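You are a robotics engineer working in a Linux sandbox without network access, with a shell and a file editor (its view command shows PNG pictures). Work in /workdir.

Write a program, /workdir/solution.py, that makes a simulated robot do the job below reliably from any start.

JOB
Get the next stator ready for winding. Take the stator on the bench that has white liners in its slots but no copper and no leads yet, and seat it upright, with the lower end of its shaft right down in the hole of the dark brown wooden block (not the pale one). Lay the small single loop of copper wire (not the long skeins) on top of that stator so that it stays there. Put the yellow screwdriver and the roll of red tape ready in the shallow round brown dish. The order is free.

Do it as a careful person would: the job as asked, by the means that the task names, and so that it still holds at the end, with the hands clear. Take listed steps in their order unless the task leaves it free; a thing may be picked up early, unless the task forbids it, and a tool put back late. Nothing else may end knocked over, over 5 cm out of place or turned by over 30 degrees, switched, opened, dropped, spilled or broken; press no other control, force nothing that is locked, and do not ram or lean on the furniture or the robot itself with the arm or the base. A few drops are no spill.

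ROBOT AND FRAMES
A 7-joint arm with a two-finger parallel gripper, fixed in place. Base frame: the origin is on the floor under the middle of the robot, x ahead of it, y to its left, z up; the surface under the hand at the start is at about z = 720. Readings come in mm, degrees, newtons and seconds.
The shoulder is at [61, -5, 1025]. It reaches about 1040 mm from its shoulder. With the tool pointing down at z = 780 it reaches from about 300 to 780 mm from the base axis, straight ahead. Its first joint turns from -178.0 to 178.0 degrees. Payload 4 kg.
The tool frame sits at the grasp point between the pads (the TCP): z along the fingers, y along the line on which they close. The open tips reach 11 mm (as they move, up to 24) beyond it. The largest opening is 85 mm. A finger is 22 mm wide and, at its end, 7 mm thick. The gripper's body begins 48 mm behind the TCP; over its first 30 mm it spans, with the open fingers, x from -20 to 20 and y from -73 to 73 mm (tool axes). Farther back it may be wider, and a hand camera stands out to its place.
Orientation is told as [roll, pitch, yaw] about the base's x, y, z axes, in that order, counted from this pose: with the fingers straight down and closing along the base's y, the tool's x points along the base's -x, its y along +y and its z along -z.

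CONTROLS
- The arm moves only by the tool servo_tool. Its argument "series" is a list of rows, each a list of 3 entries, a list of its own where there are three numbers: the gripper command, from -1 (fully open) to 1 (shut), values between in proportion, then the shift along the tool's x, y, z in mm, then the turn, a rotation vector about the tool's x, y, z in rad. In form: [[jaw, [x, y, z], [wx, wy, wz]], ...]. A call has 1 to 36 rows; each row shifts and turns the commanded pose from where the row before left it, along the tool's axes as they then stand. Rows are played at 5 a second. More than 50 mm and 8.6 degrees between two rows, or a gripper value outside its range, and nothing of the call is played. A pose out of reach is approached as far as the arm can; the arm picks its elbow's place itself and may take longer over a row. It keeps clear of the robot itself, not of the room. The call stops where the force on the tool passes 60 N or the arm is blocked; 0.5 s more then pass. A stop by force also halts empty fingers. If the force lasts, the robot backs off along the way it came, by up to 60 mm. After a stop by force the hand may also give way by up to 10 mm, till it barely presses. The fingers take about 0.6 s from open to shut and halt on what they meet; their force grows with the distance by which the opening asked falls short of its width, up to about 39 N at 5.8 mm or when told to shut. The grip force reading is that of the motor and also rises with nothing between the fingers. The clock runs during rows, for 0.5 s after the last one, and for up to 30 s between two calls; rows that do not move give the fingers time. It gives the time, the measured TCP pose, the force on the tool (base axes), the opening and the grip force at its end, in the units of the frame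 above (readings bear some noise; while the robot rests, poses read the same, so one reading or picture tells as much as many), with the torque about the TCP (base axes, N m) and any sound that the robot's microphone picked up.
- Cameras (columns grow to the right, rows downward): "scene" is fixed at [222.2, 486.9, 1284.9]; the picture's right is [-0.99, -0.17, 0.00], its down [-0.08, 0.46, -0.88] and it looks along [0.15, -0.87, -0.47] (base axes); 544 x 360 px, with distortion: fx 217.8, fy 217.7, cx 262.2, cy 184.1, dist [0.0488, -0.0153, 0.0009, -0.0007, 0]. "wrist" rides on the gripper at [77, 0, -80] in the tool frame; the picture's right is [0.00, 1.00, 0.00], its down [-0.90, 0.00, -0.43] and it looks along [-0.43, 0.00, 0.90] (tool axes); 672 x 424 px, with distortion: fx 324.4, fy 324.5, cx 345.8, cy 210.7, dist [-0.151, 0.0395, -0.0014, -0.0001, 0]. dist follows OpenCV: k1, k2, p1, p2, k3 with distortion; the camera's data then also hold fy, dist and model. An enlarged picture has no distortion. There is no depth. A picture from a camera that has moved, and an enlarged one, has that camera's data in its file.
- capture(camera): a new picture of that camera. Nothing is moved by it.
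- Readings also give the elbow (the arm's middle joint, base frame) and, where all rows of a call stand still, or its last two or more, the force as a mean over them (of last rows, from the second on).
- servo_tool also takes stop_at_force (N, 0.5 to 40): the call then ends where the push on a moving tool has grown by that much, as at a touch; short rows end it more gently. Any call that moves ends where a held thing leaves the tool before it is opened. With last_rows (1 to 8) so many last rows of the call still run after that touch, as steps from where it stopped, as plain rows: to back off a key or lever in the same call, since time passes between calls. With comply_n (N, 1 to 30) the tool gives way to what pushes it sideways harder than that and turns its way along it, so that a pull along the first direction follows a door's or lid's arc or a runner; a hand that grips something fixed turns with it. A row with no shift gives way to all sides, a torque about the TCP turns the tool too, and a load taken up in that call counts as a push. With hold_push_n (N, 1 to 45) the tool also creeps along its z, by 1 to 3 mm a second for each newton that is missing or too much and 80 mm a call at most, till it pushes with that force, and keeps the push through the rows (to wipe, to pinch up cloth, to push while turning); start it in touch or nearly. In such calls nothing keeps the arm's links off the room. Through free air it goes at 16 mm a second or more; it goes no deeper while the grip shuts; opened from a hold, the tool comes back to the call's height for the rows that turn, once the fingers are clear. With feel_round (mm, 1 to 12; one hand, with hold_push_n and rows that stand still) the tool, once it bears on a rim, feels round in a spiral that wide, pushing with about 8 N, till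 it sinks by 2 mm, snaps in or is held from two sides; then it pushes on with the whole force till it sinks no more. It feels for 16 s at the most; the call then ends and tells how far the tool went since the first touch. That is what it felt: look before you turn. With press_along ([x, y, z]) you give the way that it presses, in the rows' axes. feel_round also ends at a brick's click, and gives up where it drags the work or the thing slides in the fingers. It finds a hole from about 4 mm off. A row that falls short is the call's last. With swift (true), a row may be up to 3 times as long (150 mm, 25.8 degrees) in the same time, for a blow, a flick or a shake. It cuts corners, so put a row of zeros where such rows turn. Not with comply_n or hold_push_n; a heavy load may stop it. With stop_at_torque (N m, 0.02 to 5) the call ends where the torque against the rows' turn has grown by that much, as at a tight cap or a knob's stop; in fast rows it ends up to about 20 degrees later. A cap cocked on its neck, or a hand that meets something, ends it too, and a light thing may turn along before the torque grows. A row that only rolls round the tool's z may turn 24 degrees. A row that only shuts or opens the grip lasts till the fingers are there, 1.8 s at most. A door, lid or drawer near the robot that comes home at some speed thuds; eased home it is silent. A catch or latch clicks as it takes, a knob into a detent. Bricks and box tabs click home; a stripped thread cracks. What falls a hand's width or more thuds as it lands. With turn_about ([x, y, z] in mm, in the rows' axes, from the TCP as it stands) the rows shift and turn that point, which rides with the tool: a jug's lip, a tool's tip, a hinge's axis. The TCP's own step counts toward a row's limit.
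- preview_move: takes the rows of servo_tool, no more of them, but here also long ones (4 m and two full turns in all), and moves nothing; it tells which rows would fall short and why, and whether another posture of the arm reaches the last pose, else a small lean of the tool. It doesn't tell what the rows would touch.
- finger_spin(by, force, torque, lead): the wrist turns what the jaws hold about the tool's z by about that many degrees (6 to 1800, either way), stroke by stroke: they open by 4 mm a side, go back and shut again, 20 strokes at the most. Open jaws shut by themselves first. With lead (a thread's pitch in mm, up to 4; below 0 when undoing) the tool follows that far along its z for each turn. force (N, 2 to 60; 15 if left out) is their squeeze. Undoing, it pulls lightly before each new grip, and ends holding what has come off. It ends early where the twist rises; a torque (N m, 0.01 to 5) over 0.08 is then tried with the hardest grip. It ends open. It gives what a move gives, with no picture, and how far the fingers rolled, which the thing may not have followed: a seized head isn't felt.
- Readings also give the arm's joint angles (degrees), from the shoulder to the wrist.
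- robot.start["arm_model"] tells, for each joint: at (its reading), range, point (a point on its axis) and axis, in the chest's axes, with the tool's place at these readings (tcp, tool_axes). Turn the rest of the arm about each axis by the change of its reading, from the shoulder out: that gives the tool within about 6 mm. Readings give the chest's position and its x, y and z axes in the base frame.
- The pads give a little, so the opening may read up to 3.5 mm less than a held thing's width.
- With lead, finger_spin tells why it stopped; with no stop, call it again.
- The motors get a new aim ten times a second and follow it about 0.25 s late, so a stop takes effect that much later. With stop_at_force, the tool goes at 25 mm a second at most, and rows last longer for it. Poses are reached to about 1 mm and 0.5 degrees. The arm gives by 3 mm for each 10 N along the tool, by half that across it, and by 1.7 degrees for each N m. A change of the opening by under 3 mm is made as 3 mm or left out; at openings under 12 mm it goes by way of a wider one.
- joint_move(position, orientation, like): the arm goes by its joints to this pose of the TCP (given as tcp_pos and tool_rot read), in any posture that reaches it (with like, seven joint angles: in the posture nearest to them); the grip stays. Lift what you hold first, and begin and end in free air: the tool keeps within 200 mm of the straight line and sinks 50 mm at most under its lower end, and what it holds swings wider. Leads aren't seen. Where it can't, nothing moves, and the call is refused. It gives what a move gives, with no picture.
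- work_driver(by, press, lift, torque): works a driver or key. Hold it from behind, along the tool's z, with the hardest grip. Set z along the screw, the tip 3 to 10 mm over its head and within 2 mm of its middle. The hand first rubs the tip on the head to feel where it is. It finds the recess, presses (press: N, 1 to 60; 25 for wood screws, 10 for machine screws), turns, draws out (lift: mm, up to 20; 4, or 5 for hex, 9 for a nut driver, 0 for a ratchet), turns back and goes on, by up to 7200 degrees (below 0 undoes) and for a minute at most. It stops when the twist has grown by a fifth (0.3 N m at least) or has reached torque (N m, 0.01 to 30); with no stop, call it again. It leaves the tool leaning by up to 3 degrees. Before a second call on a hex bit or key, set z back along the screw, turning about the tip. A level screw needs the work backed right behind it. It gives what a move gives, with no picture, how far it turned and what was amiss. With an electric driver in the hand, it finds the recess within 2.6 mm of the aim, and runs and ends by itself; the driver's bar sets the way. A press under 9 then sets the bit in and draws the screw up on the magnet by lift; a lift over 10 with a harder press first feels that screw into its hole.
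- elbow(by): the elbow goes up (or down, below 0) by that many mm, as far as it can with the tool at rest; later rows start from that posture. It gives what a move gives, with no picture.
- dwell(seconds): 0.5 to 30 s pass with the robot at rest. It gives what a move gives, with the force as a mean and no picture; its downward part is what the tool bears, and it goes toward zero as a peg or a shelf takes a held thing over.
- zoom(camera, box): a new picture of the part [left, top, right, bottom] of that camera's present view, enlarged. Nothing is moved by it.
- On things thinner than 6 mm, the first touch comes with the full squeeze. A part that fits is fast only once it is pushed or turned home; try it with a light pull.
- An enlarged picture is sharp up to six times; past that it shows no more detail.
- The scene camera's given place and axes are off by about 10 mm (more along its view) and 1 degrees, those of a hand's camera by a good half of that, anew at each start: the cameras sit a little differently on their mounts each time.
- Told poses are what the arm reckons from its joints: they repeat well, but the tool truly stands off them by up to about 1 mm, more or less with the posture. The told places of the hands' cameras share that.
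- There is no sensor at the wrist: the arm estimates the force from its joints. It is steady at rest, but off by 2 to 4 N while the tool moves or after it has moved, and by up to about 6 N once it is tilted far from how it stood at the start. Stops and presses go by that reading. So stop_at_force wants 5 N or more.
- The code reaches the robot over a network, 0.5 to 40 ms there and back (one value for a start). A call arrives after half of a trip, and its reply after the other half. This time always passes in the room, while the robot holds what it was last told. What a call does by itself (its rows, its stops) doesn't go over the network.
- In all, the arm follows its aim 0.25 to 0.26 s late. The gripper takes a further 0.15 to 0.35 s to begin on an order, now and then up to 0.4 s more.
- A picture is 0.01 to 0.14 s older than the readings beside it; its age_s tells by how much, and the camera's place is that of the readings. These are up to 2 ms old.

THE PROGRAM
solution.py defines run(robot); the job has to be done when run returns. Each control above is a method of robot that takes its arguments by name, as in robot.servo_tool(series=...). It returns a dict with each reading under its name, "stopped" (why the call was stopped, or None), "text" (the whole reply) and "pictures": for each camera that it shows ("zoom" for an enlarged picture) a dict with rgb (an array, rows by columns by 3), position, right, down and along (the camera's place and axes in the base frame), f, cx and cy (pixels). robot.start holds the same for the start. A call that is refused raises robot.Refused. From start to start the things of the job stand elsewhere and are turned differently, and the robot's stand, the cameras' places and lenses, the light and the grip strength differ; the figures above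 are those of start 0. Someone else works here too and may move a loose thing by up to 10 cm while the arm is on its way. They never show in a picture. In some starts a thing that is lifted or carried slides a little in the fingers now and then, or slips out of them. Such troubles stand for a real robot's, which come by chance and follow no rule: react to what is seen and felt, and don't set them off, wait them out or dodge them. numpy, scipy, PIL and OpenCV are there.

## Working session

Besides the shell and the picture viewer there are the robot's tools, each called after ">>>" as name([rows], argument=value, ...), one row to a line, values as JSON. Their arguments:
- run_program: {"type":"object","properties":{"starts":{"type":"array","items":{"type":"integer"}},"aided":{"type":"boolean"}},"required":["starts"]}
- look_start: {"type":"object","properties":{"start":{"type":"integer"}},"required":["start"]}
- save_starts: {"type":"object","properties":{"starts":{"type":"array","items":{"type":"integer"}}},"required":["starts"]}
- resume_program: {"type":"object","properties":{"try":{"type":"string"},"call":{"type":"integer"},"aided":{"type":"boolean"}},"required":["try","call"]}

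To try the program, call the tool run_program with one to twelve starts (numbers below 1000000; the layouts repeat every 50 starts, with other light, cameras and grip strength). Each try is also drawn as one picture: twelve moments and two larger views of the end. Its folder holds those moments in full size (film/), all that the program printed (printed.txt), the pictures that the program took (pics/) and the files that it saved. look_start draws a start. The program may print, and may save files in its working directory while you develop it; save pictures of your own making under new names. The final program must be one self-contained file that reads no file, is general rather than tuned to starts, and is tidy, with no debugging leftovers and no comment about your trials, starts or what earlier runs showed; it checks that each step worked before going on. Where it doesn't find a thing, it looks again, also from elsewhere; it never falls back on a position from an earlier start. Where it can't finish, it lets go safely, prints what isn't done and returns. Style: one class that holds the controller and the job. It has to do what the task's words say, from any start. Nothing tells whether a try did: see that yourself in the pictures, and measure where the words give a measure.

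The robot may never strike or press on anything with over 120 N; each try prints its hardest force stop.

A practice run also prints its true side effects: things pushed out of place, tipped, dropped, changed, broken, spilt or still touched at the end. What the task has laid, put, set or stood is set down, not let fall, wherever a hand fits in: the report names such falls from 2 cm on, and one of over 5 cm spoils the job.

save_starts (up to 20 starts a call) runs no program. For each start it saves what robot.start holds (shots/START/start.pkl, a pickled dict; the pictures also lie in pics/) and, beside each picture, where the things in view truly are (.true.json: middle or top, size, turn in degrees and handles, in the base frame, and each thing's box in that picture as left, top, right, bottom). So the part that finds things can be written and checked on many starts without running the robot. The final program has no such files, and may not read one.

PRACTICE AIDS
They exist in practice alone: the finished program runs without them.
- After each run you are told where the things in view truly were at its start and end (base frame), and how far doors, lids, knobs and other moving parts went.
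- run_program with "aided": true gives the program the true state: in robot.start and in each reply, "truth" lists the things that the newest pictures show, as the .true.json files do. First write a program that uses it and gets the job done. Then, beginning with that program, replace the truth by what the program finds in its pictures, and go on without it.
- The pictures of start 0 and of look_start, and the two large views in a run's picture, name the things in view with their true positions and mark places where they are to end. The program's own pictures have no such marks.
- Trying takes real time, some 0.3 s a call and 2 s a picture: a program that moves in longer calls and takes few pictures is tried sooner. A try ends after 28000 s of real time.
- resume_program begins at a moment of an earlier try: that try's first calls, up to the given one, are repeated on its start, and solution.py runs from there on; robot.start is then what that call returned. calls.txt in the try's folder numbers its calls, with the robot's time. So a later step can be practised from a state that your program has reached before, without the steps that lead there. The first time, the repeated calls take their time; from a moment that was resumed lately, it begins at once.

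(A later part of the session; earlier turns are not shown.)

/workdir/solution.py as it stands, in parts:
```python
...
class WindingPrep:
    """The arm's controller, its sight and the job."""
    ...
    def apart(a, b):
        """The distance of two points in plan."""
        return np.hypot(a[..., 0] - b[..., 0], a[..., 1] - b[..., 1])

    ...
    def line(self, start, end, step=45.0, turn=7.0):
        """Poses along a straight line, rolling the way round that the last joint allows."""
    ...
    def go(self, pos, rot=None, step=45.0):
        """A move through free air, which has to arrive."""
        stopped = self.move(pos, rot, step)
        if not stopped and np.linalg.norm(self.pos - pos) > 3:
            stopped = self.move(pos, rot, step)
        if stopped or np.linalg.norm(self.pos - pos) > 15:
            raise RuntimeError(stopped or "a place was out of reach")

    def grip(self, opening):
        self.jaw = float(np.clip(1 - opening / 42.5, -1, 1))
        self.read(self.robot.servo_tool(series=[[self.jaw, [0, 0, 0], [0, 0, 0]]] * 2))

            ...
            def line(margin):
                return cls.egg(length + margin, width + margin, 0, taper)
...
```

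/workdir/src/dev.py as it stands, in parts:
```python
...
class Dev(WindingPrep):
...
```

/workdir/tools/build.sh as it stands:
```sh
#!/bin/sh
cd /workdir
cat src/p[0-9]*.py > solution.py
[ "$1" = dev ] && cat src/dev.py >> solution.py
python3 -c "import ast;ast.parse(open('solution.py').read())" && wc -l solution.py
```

>>> run_program(starts=[78,79,80,82,84,85])

```text
start 78: the program ran to its end; ended at 227 s after 118 calls; force stops 0; side effects: none; picture: runs/030_start78/film.png
truly, at the start (base frame, mm): taped screwdriver middle [706.0, -168.0, 729.0], turned 21.0 degrees; ceiling fan cover middle [354.0, -134.0, 740.0], turned 3.0 degrees; insulating tape middle [477.0, -591.0, 729.0], turned -65.0 degrees; lined stator middle [909.0, 33.0, 776.0], turned -81.0 degrees; dark varnishing stand bore top [430.0, 80.0, 744.0], turned -90.0 degrees; small copper coil middle [714.0, -34.0, 723.0]
truly, at the end (base frame, mm): taped screwdriver middle [382.0, -136.0, 751.0], turned 28.0 degrees; ceiling fan cover middle [354.0, -134.0, 740.0], turned 3.0 degrees; insulating tape middle [354.0, -87.0, 737.0], turned -65.0 degrees; lined stator middle [432.0, 80.0, 802.0], turned 39.0 degrees; dark varnishing stand bore top [430.0, 80.0, 744.0], turned -90.0 degrees; small copper coil middle [434.0, 83.0, 795.0]; stator bearing middle [432.0, 80.0, 799.0], turned to 0.1 degrees (shut 0.0, open 360.0); dark varnishing stand middle [430.0, 80.0, 742.0], turned -90.0 degrees; tool drawer middle [410.0, -101.0, 586.0], slid to 0.0 (shut 0.0, open 320.0); woven sack middle [757.0, -94.0, 721.0], its own corners [[541.0, 195.0, 721.0], [558.0, -381.0, 722.0], [982.0, -397.0, 721.0], [995.0, 215.0, 721.0]], 100% lying open; flowered oilcloth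 middle [761.0, -107.0, 720.0], its own corners [[550.0, 185.0, 720.0], [566.0, -407.0, 720.0], [978.0, -412.0, 720.0], [985.0, 193.0, 720.0]], 100% lying open
truly, parts that move: pliers handle turns from 0 (shut) to 32 (open) degrees: -0 at the start, -0 to -0 on the way, 0 at the end; stator bearing turns from 0 (shut) to 360 (open) degrees: 0 at the start, 0 to 0.1 on the way, 0.1 at the end; tape drawer slides from 0 (shut) to 320 (open) mm: 0 at the start, 0 to 0 on the way, 0 at the end; parts drawer slides from 0 (shut) to 320 (open) mm: 0 at the start, 0 to 0 on the way, 0 at the end; tool drawer slides from 0 (shut) to 320 (open) mm: 0 at the start, 0 to 0 on the way, 0 at the end
The job is done.

start 79: the program ran to its end; ended at 230 s after 120 calls; force stops 0; side effects: none; picture: runs/030_start79/film.png
truly, at the start (base frame, mm): taped screwdriver middle [706.0, -168.0, 729.0], turned 21.0 degrees; ceiling fan cover middle [394.0, -218.0, 740.0], turned 171.0 degrees; insulating tape middle [397.0, -482.0, 729.0], turned -57.0 degrees; lined stator middle [909.0, 33.0, 776.0], turned -81.0 degrees; dark varnishing stand bore top [430.0, 80.0, 744.0], turned -90.0 degrees; small copper coil middle [714.0, -34.0, 723.0]; dark varnishing stand middle [430.0, 80.0, 742.0], turned -90.0 degrees
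truly, at the end (base frame, mm): taped screwdriver middle [422.0, -226.0, 751.0], turned -42.0 degrees; ceiling fan cover middle [394.0, -218.0, 740.0], turned 171.0 degrees; insulating tape middle [383.0, -264.0, 737.0], turned -59.0 degrees; lined stator middle [430.0, 79.0, 802.0], turned 39.0 degrees; small copper coil middle [433.0, 82.0, 791.0]; stator bearing middle [430.0, 79.0, 799.0], turned to 0.2 degrees (shut 0.0, open 360.0); dark varnishing stand middle [430.0, 80.0, 742.0], turned -90.0 degrees; tool drawer middle [410.0, -101.0, 586.0], slid to 0.0 (shut 0.0, open 320.0); woven sack middle [757.0, -93.0, 721.0], its own corners [[538.0, 196.0, 721.0], [558.0, -380.0, 722.0], [982.0, -398.0, 721.0], [995.0, 216.0, 721.0]], 100% lying open; stator lead middle [827.0, -63.0, 825.0]; flowered oilcloth middle [761.0, -107.0, 720.0], its own corners [[549.0, 186.0, 720.0], [566.0, -407.0, 720.0], [978.0, -413.0, 720.0], [985.0, 194.0, 720.0]], 100% lying open
truly, parts that move: pliers handle turns from 0 (shut) to 32 (open) degrees: -0 at the start, -0 to -0 on the way, 0 at the end; stator bearing turns from 0 (shut) to 360 (open) degrees: 0 at the start, 0 to 0.2 on the way, 0.2 at the end; tape drawer slides from 0 (shut) to 320 (open) mm: 0 at the start, 0 to 0 on the way, 0 at the end; tool drawer slides from 0 (shut) to 320 (open) mm: 0 at the start, 0 to 0 on the way, 0 at the end
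The job is done.

start 80: the program ran to its end; ended at 226 s after 118 calls; force stops 0; side effects: none; picture: runs/030_start80/film.png
truly, at the start (base frame, mm): taped screwdriver middle [706.0, -168.0, 729.0], turned 21.0 degrees; ceiling fan cover middle [345.0, -236.0, 740.0], turned -82.0 degrees; insulating tape middle [361.0, -450.0, 729.0], turned 173.0 degrees; lined stator middle [909.0, 33.0, 776.0], turned -81.0 degrees; dark varnishing stand bore top [430.0, 80.0, 744.0], turned -90.0 degrees; small copper coil middle [714.0, -34.0, 723.0]
truly, at the end (base frame, mm): taped screwdriver middle [372.0, -246.0, 751.0], turned 14.0 degrees; ceiling fan cover middle [345.0, -236.0, 740.0], turned -82.0 degrees; insulating tape middle [357.0, -191.0, 736.0], turned 174.0 degrees; lined stator middle [431.0, 80.0, 802.0], turned 39.0 degrees; small copper coil middle [436.0, 83.0, 791.0]; stator bearing middle [431.0, 80.0, 799.0], turned to -2.0 degrees (shut 0.0, open 360.0); dark varnishing stand middle [430.0, 80.0, 742.0], turned -90.0 degrees; tool drawer middle [410.0, -101.0, 586.0], slid to 0.0 (shut 0.0, open 320.0); woven sack middle [757.0, -93.0, 721.0], its own corners [[539.0, 196.0, 721.0], [558.0, -380.0, 722.0], [982.0, -396.0, 721.0], [995.0, 212.0, 721.0]], 100% lying open; stator lead middle [831.0, -36.0, 810.0]; flowered oilcloth middle [761.0, -107.0, 720.0], its own corners [[550.0, 186.0, 720.0], [566.0, -407.0, 720.0], [978.0, -411.0, 720.0], [985.0, 190.0, 720.0]], 100% lying open; stator lead middle [837.0, -31.0, 808.0]
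truly, parts that move: pliers handle turns from 0 (shut) to 32 (open) degrees: -0 at the start, -0 to -0 on the way, 0 at the end; stator bearing turns from 0 (shut) to 360 (open) degrees: 0 at the start, -2 to 0 on the way, -2 at the end; tape drawer slides from 0 (shut) to 320 (open) mm: 0 at the start, 0 to 0 on the way, 0 at the end; tool drawer slides from 0 (shut) to 320 (open) mm: 0 at the start, 0 to 0 on the way, 0 at the end
The job is done.

start 82: the program ran to its end; ended at 231 s after 118 calls; force stops 0; side effects: none; picture: runs/030_start82/film.png
truly, at the start (base frame, mm): taped screwdriver middle [706.0, -118.0, 729.0], turned 21.0 degrees; ceiling fan cover middle [392.0, -125.0, 740.0], turned 78.0 degrees; insulating tape middle [456.0, -438.0, 729.0], turned -51.0 degrees; lined stator middle [909.0, 83.0, 776.0], turned -81.0 degrees; dark varnishing stand bore top [430.0, 130.0, 744.0], turned -90.0 degrees; small copper coil middle [714.0, 16.0, 723.0]; dark varnishing stand middle [430.0, 130.0, 742.0], turned -90.0 degrees
truly, at the end (base frame, mm): taped screwdriver middle [421.0, -137.0, 751.0], turned 16.0 degrees; ceiling fan cover middle [392.0, -125.0, 740.0], turned 78.0 degrees; insulating tape middle [404.0, -81.0, 736.0], turned -52.0 degrees; lined stator middle [431.0, 129.0, 802.0], turned 40.0 degrees; small copper coil middle [433.0, 130.0, 794.0]; stator bearing middle [431.0, 129.0, 799.0], turned to 0.3 degrees (shut 0.0, open 360.0); dark varnishing stand middle [430.0, 130.0, 742.0], turned -90.0 degrees; tool drawer middle [410.0, -51.0, 586.0], slid to 0.0 (shut 0.0, open 320.0); woven sack middle [757.0, -43.0, 721.0], its own corners [[539.0, 246.0, 721.0], [558.0, -330.0,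 722.0], [982.0, -348.0, 721.0], [995.0, 266.0, 721.0]], 100% lying open; flowered oilcloth middle [761.0, -57.0, 720.0], its own corners [[550.0, 236.0, 720.0], [566.0, -357.0, 720.0], [978.0, -363.0, 720.0], [985.0, 244.0, 720.0]], 100% lying open
truly, parts that move: pliers handle turns from 0 (shut) to 32 (open) degrees: -0 at the start, -0 to -0 on the way, 0 at the end; stator bearing turns from 0 (shut) to 360 (open) degrees: 0 at the start, 0 to 0.3 on the way, 0.3 at the end; tape drawer slides from 0 (shut) to 320 (open) mm: 0 at the start, 0 to 0 on the way, 0 at the end; tool drawer slides from 0 (shut) to 320 (open) mm: 0 at the start, 0 to 0 on the way, 0 at the end
The job is done.

start 84: the program ran to its end; ended at 237 s after 117 calls; force stops 0; side effects: none; picture: runs/030_start84/film.png
truly, at the start (base frame, mm): taped screwdriver middle [706.0, -168.0, 729.0], turned 21.0 degrees; ceiling fan cover middle [395.0, -153.0, 740.0], turned 90.0 degrees; insulating tape middle [485.0, -587.0, 729.0], turned 78.0 degrees; lined stator middle [909.0, 33.0, 776.0], turned -81.0 degrees; dark varnishing stand bore top [430.0, 80.0, 744.0], turned -90.0 degrees; small copper coil middle [714.0, -34.0, 723.0]; dark varnishing stand middle [430.0, 80.0, 742.0], turned -90.0 degrees
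truly, at the end (base frame, mm): taped screwdriver middle [365.0, -149.0, 751.0], turned -150.0 degrees; ceiling fan cover middle [395.0, -153.0, 740.0], turned 90.0 degrees; insulating tape middle [396.0, -200.0, 736.0], turned 74.0 degrees; lined stator middle [431.0, 80.0, 802.0], turned 39.0 degrees; dark varnishing stand bore top [430.0, 80.0, 744.0], turned -90.0 degrees; small copper coil middle [435.0, 84.0, 791.0]; stator bearing middle [431.0, 80.0, 799.0], turned to -0.1 degrees (shut 0.0, open 360.0); dark varnishing stand middle [430.0, 80.0, 742.0], turned -90.0 degrees; tool drawer middle [410.0, -101.0, 586.0], slid to 0.0 (shut 0.0, open 320.0); woven sack middle [757.0, -93.0, 721.0], its own corners [[539.0, 196.0, 721.0], [558.0, -380.0, 722.0], [982.0, -398.0, 721.0], [995.0, 216.0, 721.0]], 100% lying open; flowered oilcloth middle [761.0, -107.0, 720.0], its own corners [[550.0, 186.0, 720.0], [566.0, -407.0, 720.0], [978.0, -413.0, 720.0], [985.0, 194.0, 720.0]], 100% lying open
truly, parts that move: pliers handle turns from 0 (shut) to 32 (open) degrees: -0 at the start, -0 to -0 on the way, 0 at the end; stator bearing turns from 0 (shut) to 360 (open) degrees: 0 at the start, -0.1 to 0 on the way, -0.1 at the end; tool drawer slides from 0 (shut) to 320 (open) mm: 0 at the start, 0 to 0 on the way, 0 at the end
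The job is done.

start 85: the program ran to its end; ended at 243 s after 123 calls; force stops 0; side effects: none; picture: runs/030_start85/film.png
truly, at the start (base frame, mm): taped screwdriver middle [706.0, -168.0, 729.0], turned 21.0 degrees; ceiling fan cover middle [345.0, -361.0, 740.0], turned 84.0 degrees; insulating tape middle [404.0, -580.0, 729.0], turned -153.0 degrees; lined stator middle [909.0, 34.0, 776.0], turned -81.0 degrees; dark varnishing stand bore top [430.0, 80.0, 744.0], turned -90.0 degrees; small copper coil middle [714.0, -33.0, 723.0]; dark varnishing stand middle [430.0, 80.0, 742.0], turned -90.0 degrees
truly, at the end (base frame, mm): taped screwdriver middle [374.0, -370.0, 751.0], turned 15.0 degrees; ceiling fan cover middle [345.0, -361.0, 740.0], turned 84.0 degrees; insulating tape middle [355.0, -321.0, 733.0], turned -153.0 degrees; lined stator middle [430.0, 81.0, 802.0], turned 39.0 degrees; small copper coil middle [434.0, 81.0, 791.0]; stator bearing middle [430.0, 81.0, 799.0], turned to -0.1 degrees (shut 0.0, open 360.0); dark varnishing stand middle [430.0, 80.0, 742.0], turned -90.0 degrees; tool drawer middle [410.0, -101.0, 586.0], slid to 0.0 (shut 0.0, open 320.0); woven sack middle [757.0, -93.0, 721.0], its own corners [[539.0, 196.0, 721.0], [558.0, -380.0, 722.0], [982.0, -397.0, 721.0], [995.0, 214.0, 721.0]], 100% lying open; flowered oilcloth middle [761.0, -107.0, 720.0], its own corners [[550.0, 186.0, 720.0], [566.0, -407.0, 720.0], [978.0, -412.0, 720.0], [985.0, 192.0, 720.0]], 100% lying open
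truly, parts that move: pliers handle turns from 0 (shut) to 32 (open) degrees: -0 at the start, -0 to -0 on the way, 0 at the end; stator bearing turns from 0 (shut) to 360 (open) degrees: 0 at the start, -0.2 to 0 on the way, -0.1 at the end; tape drawer slides from 0 (shut) to 320 (open) mm: 0 at the start, 0 to 0 on the way, 0 at the end; tool drawer slides from 0 (shut) to 320 (open) mm: 0 at the start, 0 to 0 on the way, 0 at the end
The job is done.
```

```bash
cd /workdir; cat > src/inject.py <<'E'

import os
SC={86:('stator',1,0.5),87:('stator',1,1.0),88:('stator',2,0.6),89:('loop',1,0.5),100:('tape',1,0.5),101:('screwdriver',1,0.85),
    102:('stator',1,0.1),103:('loop',1,1.0),104:('tape',1,0.7),105:('screwdriver',1,0.4),106:('loop',1,0.8),107:('stator',2,0.85)}
def _go(s,pos,rot=None,step=45.0):
    sc=SC.get(int(os.getcwd().rsplit('start',1)[1]))
    if sc and s.held and s.held.name==sc[0] and s.apart(pos,s.pos)>80:
        s.n_long=getattr(s,'n_long',0)+1
        if s.n_long==sc[1]:
            P=s.line((s.pos,s.rot),(pos,s.rot if rot is None else rot),5,1); WindingPrep.go(s,*P[int(sc[2]*(len(P)-1))],step)
            w=s.opening; s.grip(w+25); s.grip(w-8); s.held.gone=True; raise RuntimeError('INJECTED drop')
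    WindingPrep.go(s,pos,rot,step)
Dev.go=_go
E
tools/build.sh dev; cat src/inject.py >> solution.py
```

```text
1097 solution.py
```

>>> run_program(starts=[86,87,88,89,100,101], aided=true)

```text
start 86: the program ran to its end; ended at 273 s after 145 calls; force stops 0; side effects: none; picture: runs/031_start86/film.png
truly, at the start (base frame, mm): taped screwdriver middle [706.0, -168.0, 729.0], turned 21.0 degrees; ceiling fan cover middle [312.0, -225.0, 740.0], turned -155.0 degrees; insulating tape middle [396.0, -486.0, 729.0], turned -87.0 degrees; lined stator middle [909.0, 33.0, 776.0], turned -81.0 degrees; dark varnishing stand bore top [430.0, 80.0, 744.0], turned -90.0 degrees; small copper coil middle [714.0, -34.0, 723.0]; pliers handle middle [756.0, -221.0, 730.0], turned to -0.0 degrees (shut 0.0, open 32.0); stator lead middle [827.0, -63.0, 825.0]; dark varnishing stand middle [430.0, 80.0, 742.0], turned -90.0 degrees; pliers middle [775.0, -236.0, 730.0], turned 38.0 degrees; flowered oilcloth middle [761.0, -107.0, 720.0], its own corners [[549.0, 186.0, 720.0], [566.0, -407.0, 720.0], [978.0, -413.0, 720.0], [985.0, 194.0, 720.0]], 100% lying open; woven sack middle [757.0, -93.0, 721.0], its own corners [[537.0, 196.0, 721.0], [558.0, -381.0, 722.0], [982.0, -398.0, 721.0], [995.0, 216.0, 721.0]], 100% lying open; stator lead middle [831.0, -36.0, 810.0]; half-wound stator middle [820.0, -68.0, 778.0], turned -91.0 degrees; stator lead middle [837.0, -31.0, 808.0]; pipe drift middle [842.0, -219.0, 729.0], turned -9.0 degrees
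truly, at the end (base frame, mm): taped screwdriver middle [288.0, -218.0, 751.0], turned -169.0 degrees; ceiling fan cover middle [312.0, -225.0, 740.0], turned -155.0 degrees; insulating tape middle [300.0, -271.0, 737.0], turned -87.0 degrees; lined stator middle [431.0, 79.0, 802.0], turned 66.0 degrees; dark varnishing stand bore top [430.0, 80.0, 744.0], turned -90.0 degrees; small copper coil middle [433.0, 81.0, 794.0]; stator bearing middle [431.0, 79.0, 799.0], turned to 0.1 degrees (shut 0.0, open 360.0); dark varnishing stand middle [430.0, 80.0, 742.0], turned -90.0 degrees; tool drawer middle [410.0, -101.0, 586.0], slid to 0.0 (shut 0.0, open 320.0); woven sack middle [757.0, -93.0, 721.0], its own corners [[539.0, 196.0, 721.0], [558.0, -380.0, 722.0], [982.0, -398.0, 721.0], [995.0, 216.0, 721.0]], 100% lying open; flowered oilcloth middle [761.0, -107.0, 720.0], its own corners [[550.0, 186.0, 720.0], [566.0, -407.0, 720.0], [978.0, -413.0, 720.0], [985.0, 194.0, 720.0]], 100% lying open
truly, parts that move: pliers handle turns from 0 (shut) to 32 (open) degrees: -0 at the start, -0 to -0 on the way, 0 at the end; stator bearing turns from 0 (shut) to 360 (open) degrees: 0 at the start, 0 to 0.1 on the way, 0.1 at the end; tape drawer slides from 0 (shut) to 320 (open) mm: 0 at the start, 0 to 0 on the way, 0 at the end; tool drawer slides from 0 (shut) to 320 (open) mm: 0 at the start, 0 to 0 on the way, 0 at the end
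With the stator: INJECTED drop.
The job is done.

start 87: the program ran to its end; ended at 501 s after 274 calls; force stops 0; side effects: none; picture: runs/031_start87/film.png
truly, at the start (base frame, mm): taped screwdriver middle [706.0, -168.0, 729.0], turned 21.0 degrees; ceiling fan cover middle [366.0, -180.0, 740.0], turned -27.0 degrees; insulating tape middle [542.0, -510.0, 729.0], turned -13.0 degrees; lined stator middle [909.0, 33.0, 776.0], turned -81.0 degrees; dark varnishing stand bore top [430.0, 80.0, 744.0], turned -90.0 degrees; small copper coil middle [714.0, -34.0, 723.0]; dark varnishing stand middle [430.0, 80.0, 742.0], turned -90.0 degrees
truly, at the end (base frame, mm): taped screwdriver middle [335.0, -177.0, 751.0], turned -149.0 degrees; ceiling fan cover middle [366.0, -180.0, 740.0], turned -27.0 degrees; insulating tape middle [366.0, -227.0, 737.0], turned -14.0 degrees; lined stator middle [531.0, -25.0, 778.0], turned 28.0 degrees; dark varnishing stand bore top [430.0, 80.0, 744.0], turned -90.0 degrees; small copper coil middle [714.0, -34.0, 723.0]; stator lead middle [827.0, -63.0, 825.0]; stator lead middle [831.0, -36.0, 810.0]; stator lead middle [837.0, -31.0, 808.0]; half-wound stator middle [820.0, -68.0, 778.0], turned -91.0 degrees; stator bearing middle [531.0, -25.0, 775.0], turned to -0.0 degrees (shut 0.0, open 360.0); woven sack middle [756.0, -93.0, 721.0], its own corners [[537.0, 196.0, 721.0], [558.0, -381.0, 722.0], [982.0, -397.0, 721.0], [995.0, 212.0, 721.0]], 100% lying open; flowered oilcloth middle [761.0, -107.0, 720.0], its own corners [[549.0, 186.0, 720.0], [566.0, -407.0, 720.0], [978.0, -412.0, 720.0], [985.0, 190.0, 720.0]], 100% lying open; pliers handle middle [756.0, -221.0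, 730.0], turned to -0.0 degrees (shut 0.0, open 32.0); pliers middle [775.0, -236.0, 730.0], turned 38.0 degrees; pipe drift middle [842.0, -219.0, 729.0], turned -9.0 degrees
truly, parts that move: pliers handle turns from 0 (shut) to 32 (open) degrees: -0 at the start, -0 to -0 on the way, -0 at the end; stator bearing turns from 0 (shut) to 360 (open) degrees: 0 at the start, 0 to 0 on the way, -0 at the end; tape drawer slides from 0 (shut) to 320 (open) mm: 0 at the start, 0 to 0 on the way, 0 at the end; tool drawer slides from 0 (shut) to 320 (open) mm: 0 at the start, 0 to 0 on the way, 0 at the end
With the stator: INJECTED drop.
With the stator: a place was out of reach.
With the stator: a place was out of reach.
With the stator: a place was out of reach.
With the stator: a place was out of reach.
With the loop: the loop has to wait for the stator.
With the loop: the loop has to wait for the stator.
With the loop: the loop has to wait for the stator.
With the loop: the loop has to wait for the stator.
With the loop: the loop has to wait for the stator.
With the stator: a place was out of reach.
With the stator: a place was out of reach.
With the stator: a place was out of reach.
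With the stator: a place was out of reach.
With the stator: a place was out of reach.
With the loop: the loop has to wait for the stator.
With the loop: the loop has to wait for the stator.
With the loop: the loop has to wait for the stator.
With the loop: the loop has to wait for the stator.
With the loop: the loop has to wait for the stator.
Not in place: stator, loop.

start 88: the program ran to its end; ended at 1071 s after 421 calls; force stops 0; side effects: none; picture: runs/031_start88/film.png
truly, at the start (base frame, mm): taped screwdriver middle [706.0, -118.0, 729.0], turned 21.0 degrees; ceiling fan cover middle [296.0, -126.0, 740.0], turned 176.0 degrees; insulating tape middle [454.0, -415.0, 729.0], turned 134.0 degrees; lined stator middle [909.0, 83.0, 776.0], turned -81.0 degrees; dark varnishing stand bore top [430.0, 130.0, 744.0], turned -90.0 degrees; small copper coil middle [714.0, 16.0, 723.0]; dark varnishing stand middle [430.0, 130.0, 742.0], turned -90.0 degrees
truly, at the end (base frame, mm): taped screwdriver middle [266.0, -131.0, 751.0], turned -135.0 degrees; ceiling fan cover middle [296.0, -126.0, 740.0], turned 176.0 degrees; insulating tape middle [296.0, -166.0, 733.0], turned 141.0 degrees; lined stator middle [480.0, 97.0, 822.0], turned 41.0 degrees; dark varnishing stand bore top [430.0, 130.0, 744.0], turned -90.0 degrees; small copper coil middle [718.0, 25.0, 723.0]; stator lead middle [831.0, 14.0, 810.0]; stator lead middle [837.0, 19.0, 808.0]; woven sack middle [758.0, -43.0, 721.0], its own corners [[543.0, 246.0, 722.0], [558.0, -330.0, 722.0], [982.0, -348.0, 721.0], [995.0, 266.0, 721.0]], 100% lying open; half-wound stator middle [820.0, -18.0, 778.0], turned -91.0 degrees; flowered oilcloth middle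 [762.0, -57.0, 720.0], its own corners [[550.0, 236.0, 720.0], [566.0, -357.0, 720.0], [978.0, -363.0, 720.0], [985.0, 244.0, 720.0]], 100% lying open; pliers handle middle [756.0, -171.0, 730.0], turned to -0.0 degrees (shut 0.0, open 32.0); pliers middle [775.0, -186.0, 730.0], turned 38.0 degrees; stator bearing middle [480.0, 97.0, 819.0], turned to -0.0 degrees (shut 0.0, open 360.0); pipe drift middle [842.0, -169.0, 729.0], turned -9.0 degrees; blue wire spool middle [891.0, 204.0, 766.0], turned -86.0 degrees
truly, parts that move: pliers handle turns from 0 (shut) to 32 (open) degrees: -0 at the start, -0 to -0 on the way, -0 at the end; stator bearing turns from 0 (shut) to 360 (open) degrees: 0 at the start, 0 to 0 on the way, -0 at the end; tape drawer slides from 0 (shut) to 320 (open) mm: 0 at the start, 0 to 0 on the way, 0 at the end; tool drawer slides from 0 (shut) to 320 (open) mm: 0 at the start, 0 to 0 on the way, 0 at the end
With the tape: the fingers missed the tape.
With the stator: INJECTED drop.
With the loop: the stator was not seen to lie still.
With the loop: the loop has to wait for the stator.
With the loop: the stator was not seen to lie still.
With the loop: the loop has to wait for the stator.
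With the loop: the stator was not seen to lie still.
With the loop: the loop has to wait for the stator.
With the loop: the stator was not seen to lie still.
With the loop: the stator was not seen to lie still.
With the loop: the loop has to wait for the stator.
With the loop: the stator was not seen to lie still.
Not in place: loop.

start 89: the program ran to its end; ended at 727 s after 286 calls; force stops 0; side effects: none; picture: runs/031_start89/film.png
truly, at the start (base frame, mm): taped screwdriver middle [706.0, -168.0, 729.0], turned 21.0 degrees; ceiling fan cover middle [320.0, -144.0, 740.0], turned 21.0 degrees; insulating tape middle [489.0, -590.0, 729.0], turned 86.0 degrees; lined stator middle [909.0, 33.0, 776.0], turned -81.0 degrees; dark varnishing stand bore top [430.0, 80.0, 744.0], turned -90.0 degrees; small copper coil middle [714.0, -34.0, 723.0]; dark varnishing stand middle [430.0, 80.0, 742.0], turned -90.0 degrees
truly, at the end (base frame, mm): taped screwdriver middle [289.0, -134.0, 752.0], turned -164.0 degrees; ceiling fan cover middle [320.0, -145.0, 740.0], turned 21.0 degrees; insulating tape middle [307.0, -190.0, 737.0], turned 87.0 degrees; lined stator middle [430.0, 79.0, 802.0], turned 45.0 degrees; small copper coil middle [581.0, 6.0, 724.0]; pliers middle [775.0, -236.0, 730.0], turned 38.0 degrees; pliers handle middle [756.0, -221.0, 730.0], turned to 0.0 degrees (shut 0.0, open 32.0); pin punch middle [842.0, -294.0, 725.0], turned -105.0 degrees; thin copper skein middle [835.0, -324.0, 728.0]; thick copper skein middle [834.0, -306.0, 724.0]; pipe drift middle [842.0, -219.0, 729.0], turned -9.0 degrees; thick copper skein middle [852.0, -331.0, 725.0]; thin copper skein middle [872.0, -332.0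, 725.0]; packing plate middle [881.0, -324.0, 723.0], turned -94.0 degrees; stator lead middle [827.0, -63.0, 825.0]; half-wound stator middle [820.0, -68.0, 778.0], turned -91.0 degrees
truly, parts that move: pliers handle turns from 0 (shut) to 32 (open) degrees: -0 at the start, -0 to -0 on the way, 0 at the end; stator bearing turns from 0 (shut) to 360 (open) degrees: 0 at the start, 0 to 0 on the way, 0 at the end; tape drawer slides from 0 (shut) to 320 (open) mm: 0 at the start, 0 to 0 on the way, 0 at the end; tool drawer slides from 0 (shut) to 320 (open) mm: 0 at the start, 0 to 0 on the way, 0 at the end
With the loop: INJECTED drop.
With the loop: the loop is not to be found.
With the loop: the loop is not to be found.
With the loop: the loop is not to be found.
With the loop: the loop is not to be found.
With the loop: the loop is not to be found.
With the loop: the loop is not to be found.
With the loop: the loop is not to be found.
With the loop: the loop is not to be found.
With the loop: the loop is not to be found.
Not in place: loop.

start 100: the program ran to its end; ended at 258 s after 140 calls; force stops 0; side effects: none; picture: runs/031_start100/film.png
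truly, at the start (base frame, mm): taped screwdriver middle [706.0, -168.0, 729.0], turned 21.0 degrees; ceiling fan cover middle [399.0, -105.0, 740.0], turned 8.0 degrees; insulating tape middle [373.0, -572.0, 729.0], turned 67.0 degrees; lined stator middle [909.0, 33.0, 776.0], turned -81.0 degrees; dark varnishing stand bore top [430.0, 80.0, 744.0], turned -90.0 degrees; small copper coil middle [714.0, -34.0, 723.0]; dark varnishing stand middle [430.0, 80.0, 742.0], turned -90.0 degrees
truly, at the end (base frame, mm): taped screwdriver middle [374.0, -105.0, 751.0], turned -153.0 degrees; ceiling fan cover middle [399.0, -105.0, 740.0], turned 8.0 degrees; insulating tape middle [387.0, -152.0, 737.0], turned 63.0 degrees; lined stator middle [431.0, 79.0, 802.0], turned 38.0 degrees; dark varnishing stand bore top [430.0, 80.0, 744.0], turned -90.0 degrees; small copper coil middle [434.0, 80.0, 794.0]; stator bearing middle [431.0, 79.0, 799.0], turned to -0.0 degrees (shut 0.0, open 360.0); dark varnishing stand middle [430.0, 80.0, 742.0], turned -90.0 degrees; tool drawer middle [410.0, -101.0, 586.0], slid to 0.0 (shut 0.0, open 320.0); woven sack middle [757.0, -93.0, 721.0], its own corners [[541.0, 195.0, 721.0], [558.0, -380.0, 722.0], [982.0, -397.0, 721.0], [995.0, 214.0, 721.0]], 100% lying open; flowered oilcloth middle [761.0, -107.0, 720.0], its own corners [[550.0, 185.0, 720.0], [566.0, -407.0, 720.0], [978.0, -412.0, 720.0], [985.0, 192.0, 720.0]], 100% lying open
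truly, parts that move: pliers handle turns from 0 (shut) to 32 (open) degrees: -0 at the start, -0 to -0 on the way, 0 at the end; stator bearing turns from 0 (shut) to 360 (open) degrees: 0 at the start, 0 to 0 on the way, -0 at the end; tool drawer slides from 0 (shut) to 320 (open) mm: 0 at the start, 0 to 0 on the way, 0 at the end
With the tape: INJECTED drop.
The job is done.

start 101: the program ran to its end; ended at 377 s after 217 calls; force stops 0; side effects: taped screwdriver was let fall 3 cm into its place; picture: runs/031_start101/film.png
truly, at the start (base frame, mm): taped screwdriver middle [706.0, -168.0, 729.0], turned 21.0 degrees; ceiling fan cover middle [307.0, -127.0, 740.0], turned 30.0 degrees; insulating tape middle [357.0, -460.0, 729.0], turned 96.0 degrees; lined stator middle [909.0, 34.0, 776.0], turned -81.0 degrees; dark varnishing stand bore top [430.0, 80.0, 744.0], turned -90.0 degrees; small copper coil middle [714.0, -33.0, 723.0]; dark varnishing stand middle [430.0, 80.0, 742.0], turned -90.0 degrees
truly, at the end (base frame, mm): taped screwdriver middle [348.0, -149.0, 767.0], turned -141.0 degrees; ceiling fan cover middle [307.0, -127.0, 740.0], turned 30.0 degrees; insulating tape middle [294.0, -172.0, 736.0], turned 95.0 degrees; lined stator middle [431.0, 80.0, 802.0], turned 39.0 degrees; small copper coil middle [435.0, 80.0, 791.0]; stator bearing middle [431.0, 80.0, 799.0], turned to -0.1 degrees (shut 0.0, open 360.0); dark varnishing stand middle [430.0, 80.0, 742.0], turned -90.0 degrees; tool drawer middle [410.0, -101.0, 586.0], slid to 0.0 (shut 0.0, open 320.0); woven sack middle [757.0, -93.0, 721.0], its own corners [[539.0, 196.0, 721.0], [558.0, -380.0, 722.0], [982.0, -398.0, 721.0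], [995.0, 216.0, 721.0]], 100% lying open; stator lead middle [827.0, -63.0, 825.0]; flowered oilcloth middle [762.0, -107.0, 720.0], its own corners [[550.0, 186.0, 720.0], [566.0, -407.0, 720.0], [978.0, -413.0, 720.0], [985.0, 195.0, 720.0]], 100% lying open
truly, parts that move: pliers handle turns from 0 (shut) to 32 (open) degrees: -0 at the start, -0 to -0 on the way, 0 at the end; stator bearing turns from 0 (shut) to 360 (open) degrees: 0 at the start, -0.1 to 0.2 on the way, -0.1 at the end; tool drawer slides from 0 (shut) to 320 (open) mm: 0 at the start, 0 to 0 on the way, 0 at the end
With the screwdriver: INJECTED drop.
With the screwdriver: the fingers met something at the screwdriver.
With the screwdriver: the fingers met something at the screwdriver.
With the screwdriver: the fingers met something at the screwdriver.
With the screwdriver: the fingers met something at the screwdriver.
With the screwdriver: the fingers met something at the screwdriver.
With the screwdriver: the fingers met something at the screwdriver.
With the screwdriver: the fingers met something at the screwdriver.
With the screwdriver: the fingers met something at the screwdriver.
With the screwdriver: the fingers met something at the screwdriver.
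Not in place: screwdriver.
```

```bash
cd /workdir; tools/build.sh; f(){ grep -A$2 -m1 INJECTED runs/031_start$1/log.txt | grep -v "truth thi\|truth stator \|truth wov\|truth flow" | sed 's/ F \[[^]]*\]//' | cut -c1-150; echo; }; f 87 22; f 88 14; f 101 26; for s in 88 89 101; do grep -A30 -m1 INJECTED runs/031_start$s/log.txt | grep LOOK | head -3 | awk '{printf "%s ",$3}'; echo; done
```

```text
1037 solution.py
With the stator: INJECTED drop.
  #84 dwell t=173 [529.1 -33.1 874.5] [  -0.   62. -106.] op 5.2 q [-74  92 -90  96  36  58  70] 
  #85 servo t=175 [529.1 -33.2 874.5] [  -0.   62. -106.] op 34.3 q [-74  92 -90  96  36  58  70] 
  #86 servo t=176 [516.6 -75.5 918.4] [  -0.   62. -106.] op 34.3 q [-78  89 -94  92  33  66  71] 
  #87 servo t=178 [516.7 -75.5 918.3] [  -0.   62. -106.] op 84.8 q [-78  89 -94  92  33  66  71] 
  #88 servo t=180 [530.2 -37.3 926.9] [  -0.   15. -100.] op 84.8 q [-54  57 -82  91  45  73  50] 
      truth lined stator [531.0, -25.0, 778.0] 28.0 0
  #89 LOOK 16 overlook
NOTE stator (array([531.6, -26.1, 760. ]), 'yaw 3 tilt 0.8 p0.78 e0.63')
CONFIRM stator False 
  #90 servo t=182 [530.1 -37.4 926.7] [  -0.   15. -100.] op 84.8 q [-54  57 -82  91  45  73  50] 
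  #91 servo t=183 [532.2 -31.6 928.6] [   0.   15. -100.] op 84.8 q [-54  56 -82  91  45  72  50] 
  #92 LOOK 17 overlook
NOTE stator (array([531.5, -25.9, 760.3]), 'yaw 3 tilt 0.7 p0.80 e0.64')
  #93 servo t=186 [532.2 -31.7 928.6] [   0.   15. -100.] op 49.9 q [-54  56 -82  91  45  72  49] 
  #94 servo t=191 [495.2 -25.8 888.4] [  16.   41. -153.] op 49.9 q [-18  21 -11 145   9 -29  21] 
  #95 servo t=192 [495.  -26.  888.7] [  16.   41. -154.] op 49.9 q [-32  24 -28 145  -5 -29  35] 
With the stator: a place was out of reach.
  #96 servo t=193 [495.  -26.  888.7] [  16.   41. -154.] op 64.7 q [-32  24 -28 145  -4 -29  35] 
  #97 servo t=194 [460.2 -27.5 945. ] [  16.   41. -154.] op 64.7 q [-70  16 -68 144 -26 -16  57] 
  #98 servo t=196 [460.3 -27.5 945. ] [  16.   41. -154.] op 84.8 q [-70  16 -68 144 -26 -16  57] 
  #99 servo t=198 [526.4 -28.4 928. ] [   0.   16. -160.] op 84.8 q [-11  20  -3 108 -10  38  35] 

With the stator: INJECTED drop.
  #98 dwell t=189 [478.9  96.1 870.3] [  0.  60. -92.] op 14.1 q [-64  88 -84 106  34  48  70] 
  #99 servo t=190 [478.9  96.1 870.4] [  0.  60. -92.] op 33.6 q [-64  88 -84 106  34  48  70] 
  #100 servo t=192 [476.9  52.6 915.9] [  0.  60. -93.] op 33.6 q [-68  84 -89 103  29  57  72] 
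  #101 servo t=193 [476.8  52.8 916. ] [  0.  60. -92.] op 85.3 q [-68  84 -89 103  29  57  72] 
  #102 servo t=196 [477.9  90.8 926.4] [   0.   15. -100.] op 85.3 q [-44  44 -76 104  36  57  38] 
      truth lined stator [480.0, 97.0, 822.0] 41.0 0
  #103 LOOK 20 overlook
NOTE stator False
  #104 servo t=202 [ 481.8  114.1 1054.1] [   0.   16. -100.] op 85.3 q [-43  37 -84  89  27  75  40] 
  #105 LOOK 21 overlook
NOTE stator (array([479.8,  95.7, 789.3]), 'yaw -11 tilt 1.2 p0.85 e0.37')
CONFIRM stator True 
  #106 servo t=207 [ 481.8  114.  1054.1] [   0.   16. -100.] op 85.3 q [-43  37 -84  89  27  75  40] 

With the screwdriver: INJECTED drop.
  #47 dwell t=100 [ 372.6 -116.6  821.7] [ 5.  8. 44.] op 10.9 q [  -1   30   20  118   -7   41 -111] 
  #48 servo t=101 [ 372.6 -116.6  821.7] [ 5.  8. 44.] op 38.9 q [  -1   30   20  118   -7   41 -111] 
  #49 servo t=103 [ 381.  -114.5  890.5] [ 5.  8. 44.] op 38.9 q [   2   23   23  113   -4   54 -114] 
  #50 servo t=105 [ 381.  -114.6  890.4] [ 5.  8. 44.] op 85.1 q [   2   23   23  113   -4   54 -114] 
  #51 servo t=106 [ 312.3 -123.5  929.2] [-0. 16. 40.] op 85.1 q [  11   12   28  120    8   57 -128] 
      truth taped screwdriver [348.0, -149.0, 767.0] -141.0 29
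  #52 LOOK 11 overlook
NOTE dish (array([ 306.8, -126.7,  760. ]), 'yaw 0 tilt 0.0 p0.68 e0.78')
NOTE screwdriver (array([ 402.7, -120.1,  730. ]), 'yaw -142 tilt 0.0 p0.79 e0.34')
CONFIRM screwdriver False 
  #53 servo t=108 [ 312.5 -123.6  929.1] [-0. 16. 40.] op 85.1 q [  11   13   28  120    8   57 -128] 
  #54 servo t=110 [ 403.  -119.8  813.5] [ 0.  0. 38.] op 85.1 q [  -8   29   16  121  -14   32 -108] 
  #55 LOOK 12 hover
NOTE screwdriver (array([ 404.5, -102.7,  730. ]), 'yaw -140 tilt 0.0 p0.71 e0.39')
  #56 servo t=113 [ 403.7 -102.4  813.1] [ 0.  0. 40.] op 85.1 q [  -6   29   15  122  -14   31 -109] 
  #57 LOOK 13 hover
NOTE screwdriver (array([ 404.8, -108. ,  730. ]), 'yaw -140 tilt 0.0 p0.78 e0.38')
  #58 servo t=116 [ 403.8 -102.7  813.2] [ 0. -0. 40.] op 44.5 q [  -6   29   15  122  -14   31 -109] 
  #59 servo t=118 [ 404.6 -108.2  788.1] [-0. -0. 40.] op 44.5 q [  -8   32   14  123  -16   26 -107] 
  #60 servo t=119 [ 405.7 -108.6  781.9] [-0. -0. 40.] op 44.5 q [  -8   33   13  123  -17   25 -106] stopped in row 4: the force on the tool changed 
With the screwdriver: the fingers met something at the screwdriver.
  #61 servo t=120 [ 404.8 -108.   781.8] [-0. -0. 40.] op 59.1 q [  -8   33   13  123  -17   25 -106] 
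  #62 servo t=122 [ 405.6 -107.8  851.7] [ 0. -0. 40.] op 59.1 q [  -4   24   18  119  -12   38 -110] 
  #63 servo t=123 [ 405.6 -107.8  851.7] [ 0. -0. 40.] op 85.1 q [  -4   24   18  119  -12   38 -110] 
  #64 servo t=124 [ 311.8 -123.8  929.4] [ 0. 16. 40.] op 85.1 q [  11   12   28  120    9   58 -128] 
  #65 LOOK 14 overlook

20 21 22 
21 22 23 
11 12 13 
```

```bash
cd /workdir; ls; ls src tools; wc -l src/*; ls runs | tail -20
```

```text
pics
runs
shots
solution.py
src
start0
tools
view
src:
collect.py
dev.py
inject.py
p0_head.py
p1_motion.py
p2_camera.py
p3_layers.py
p4_shapes.py
p5_job.py
resume.py

tools:
base.py
build.sh
cal.py
diag.py
fp.py
kin.py
lab.py
lg
mont.py
ov.py
pick.py
show.py
sm
sub.py
summ.py
   33 src/collect.py
   60 src/dev.py
   13 src/inject.py
   52 src/p0_head.py
  161 src/p1_motion.py
  108 src/p2_camera.py
   52 src/p3_layers.py
  226 src/p4_shapes.py
  438 src/p5_job.py
    8 src/resume.py
 1151 total
026_start72
026_start73
026_start74
026_start75
026_start76
026_start77
028_start73
029_start74
030_start78
030_start79
030_start80
030_start82
030_start84
030_start85
031_start100
031_start101
031_start86
031_start87
031_start88
031_start89
```

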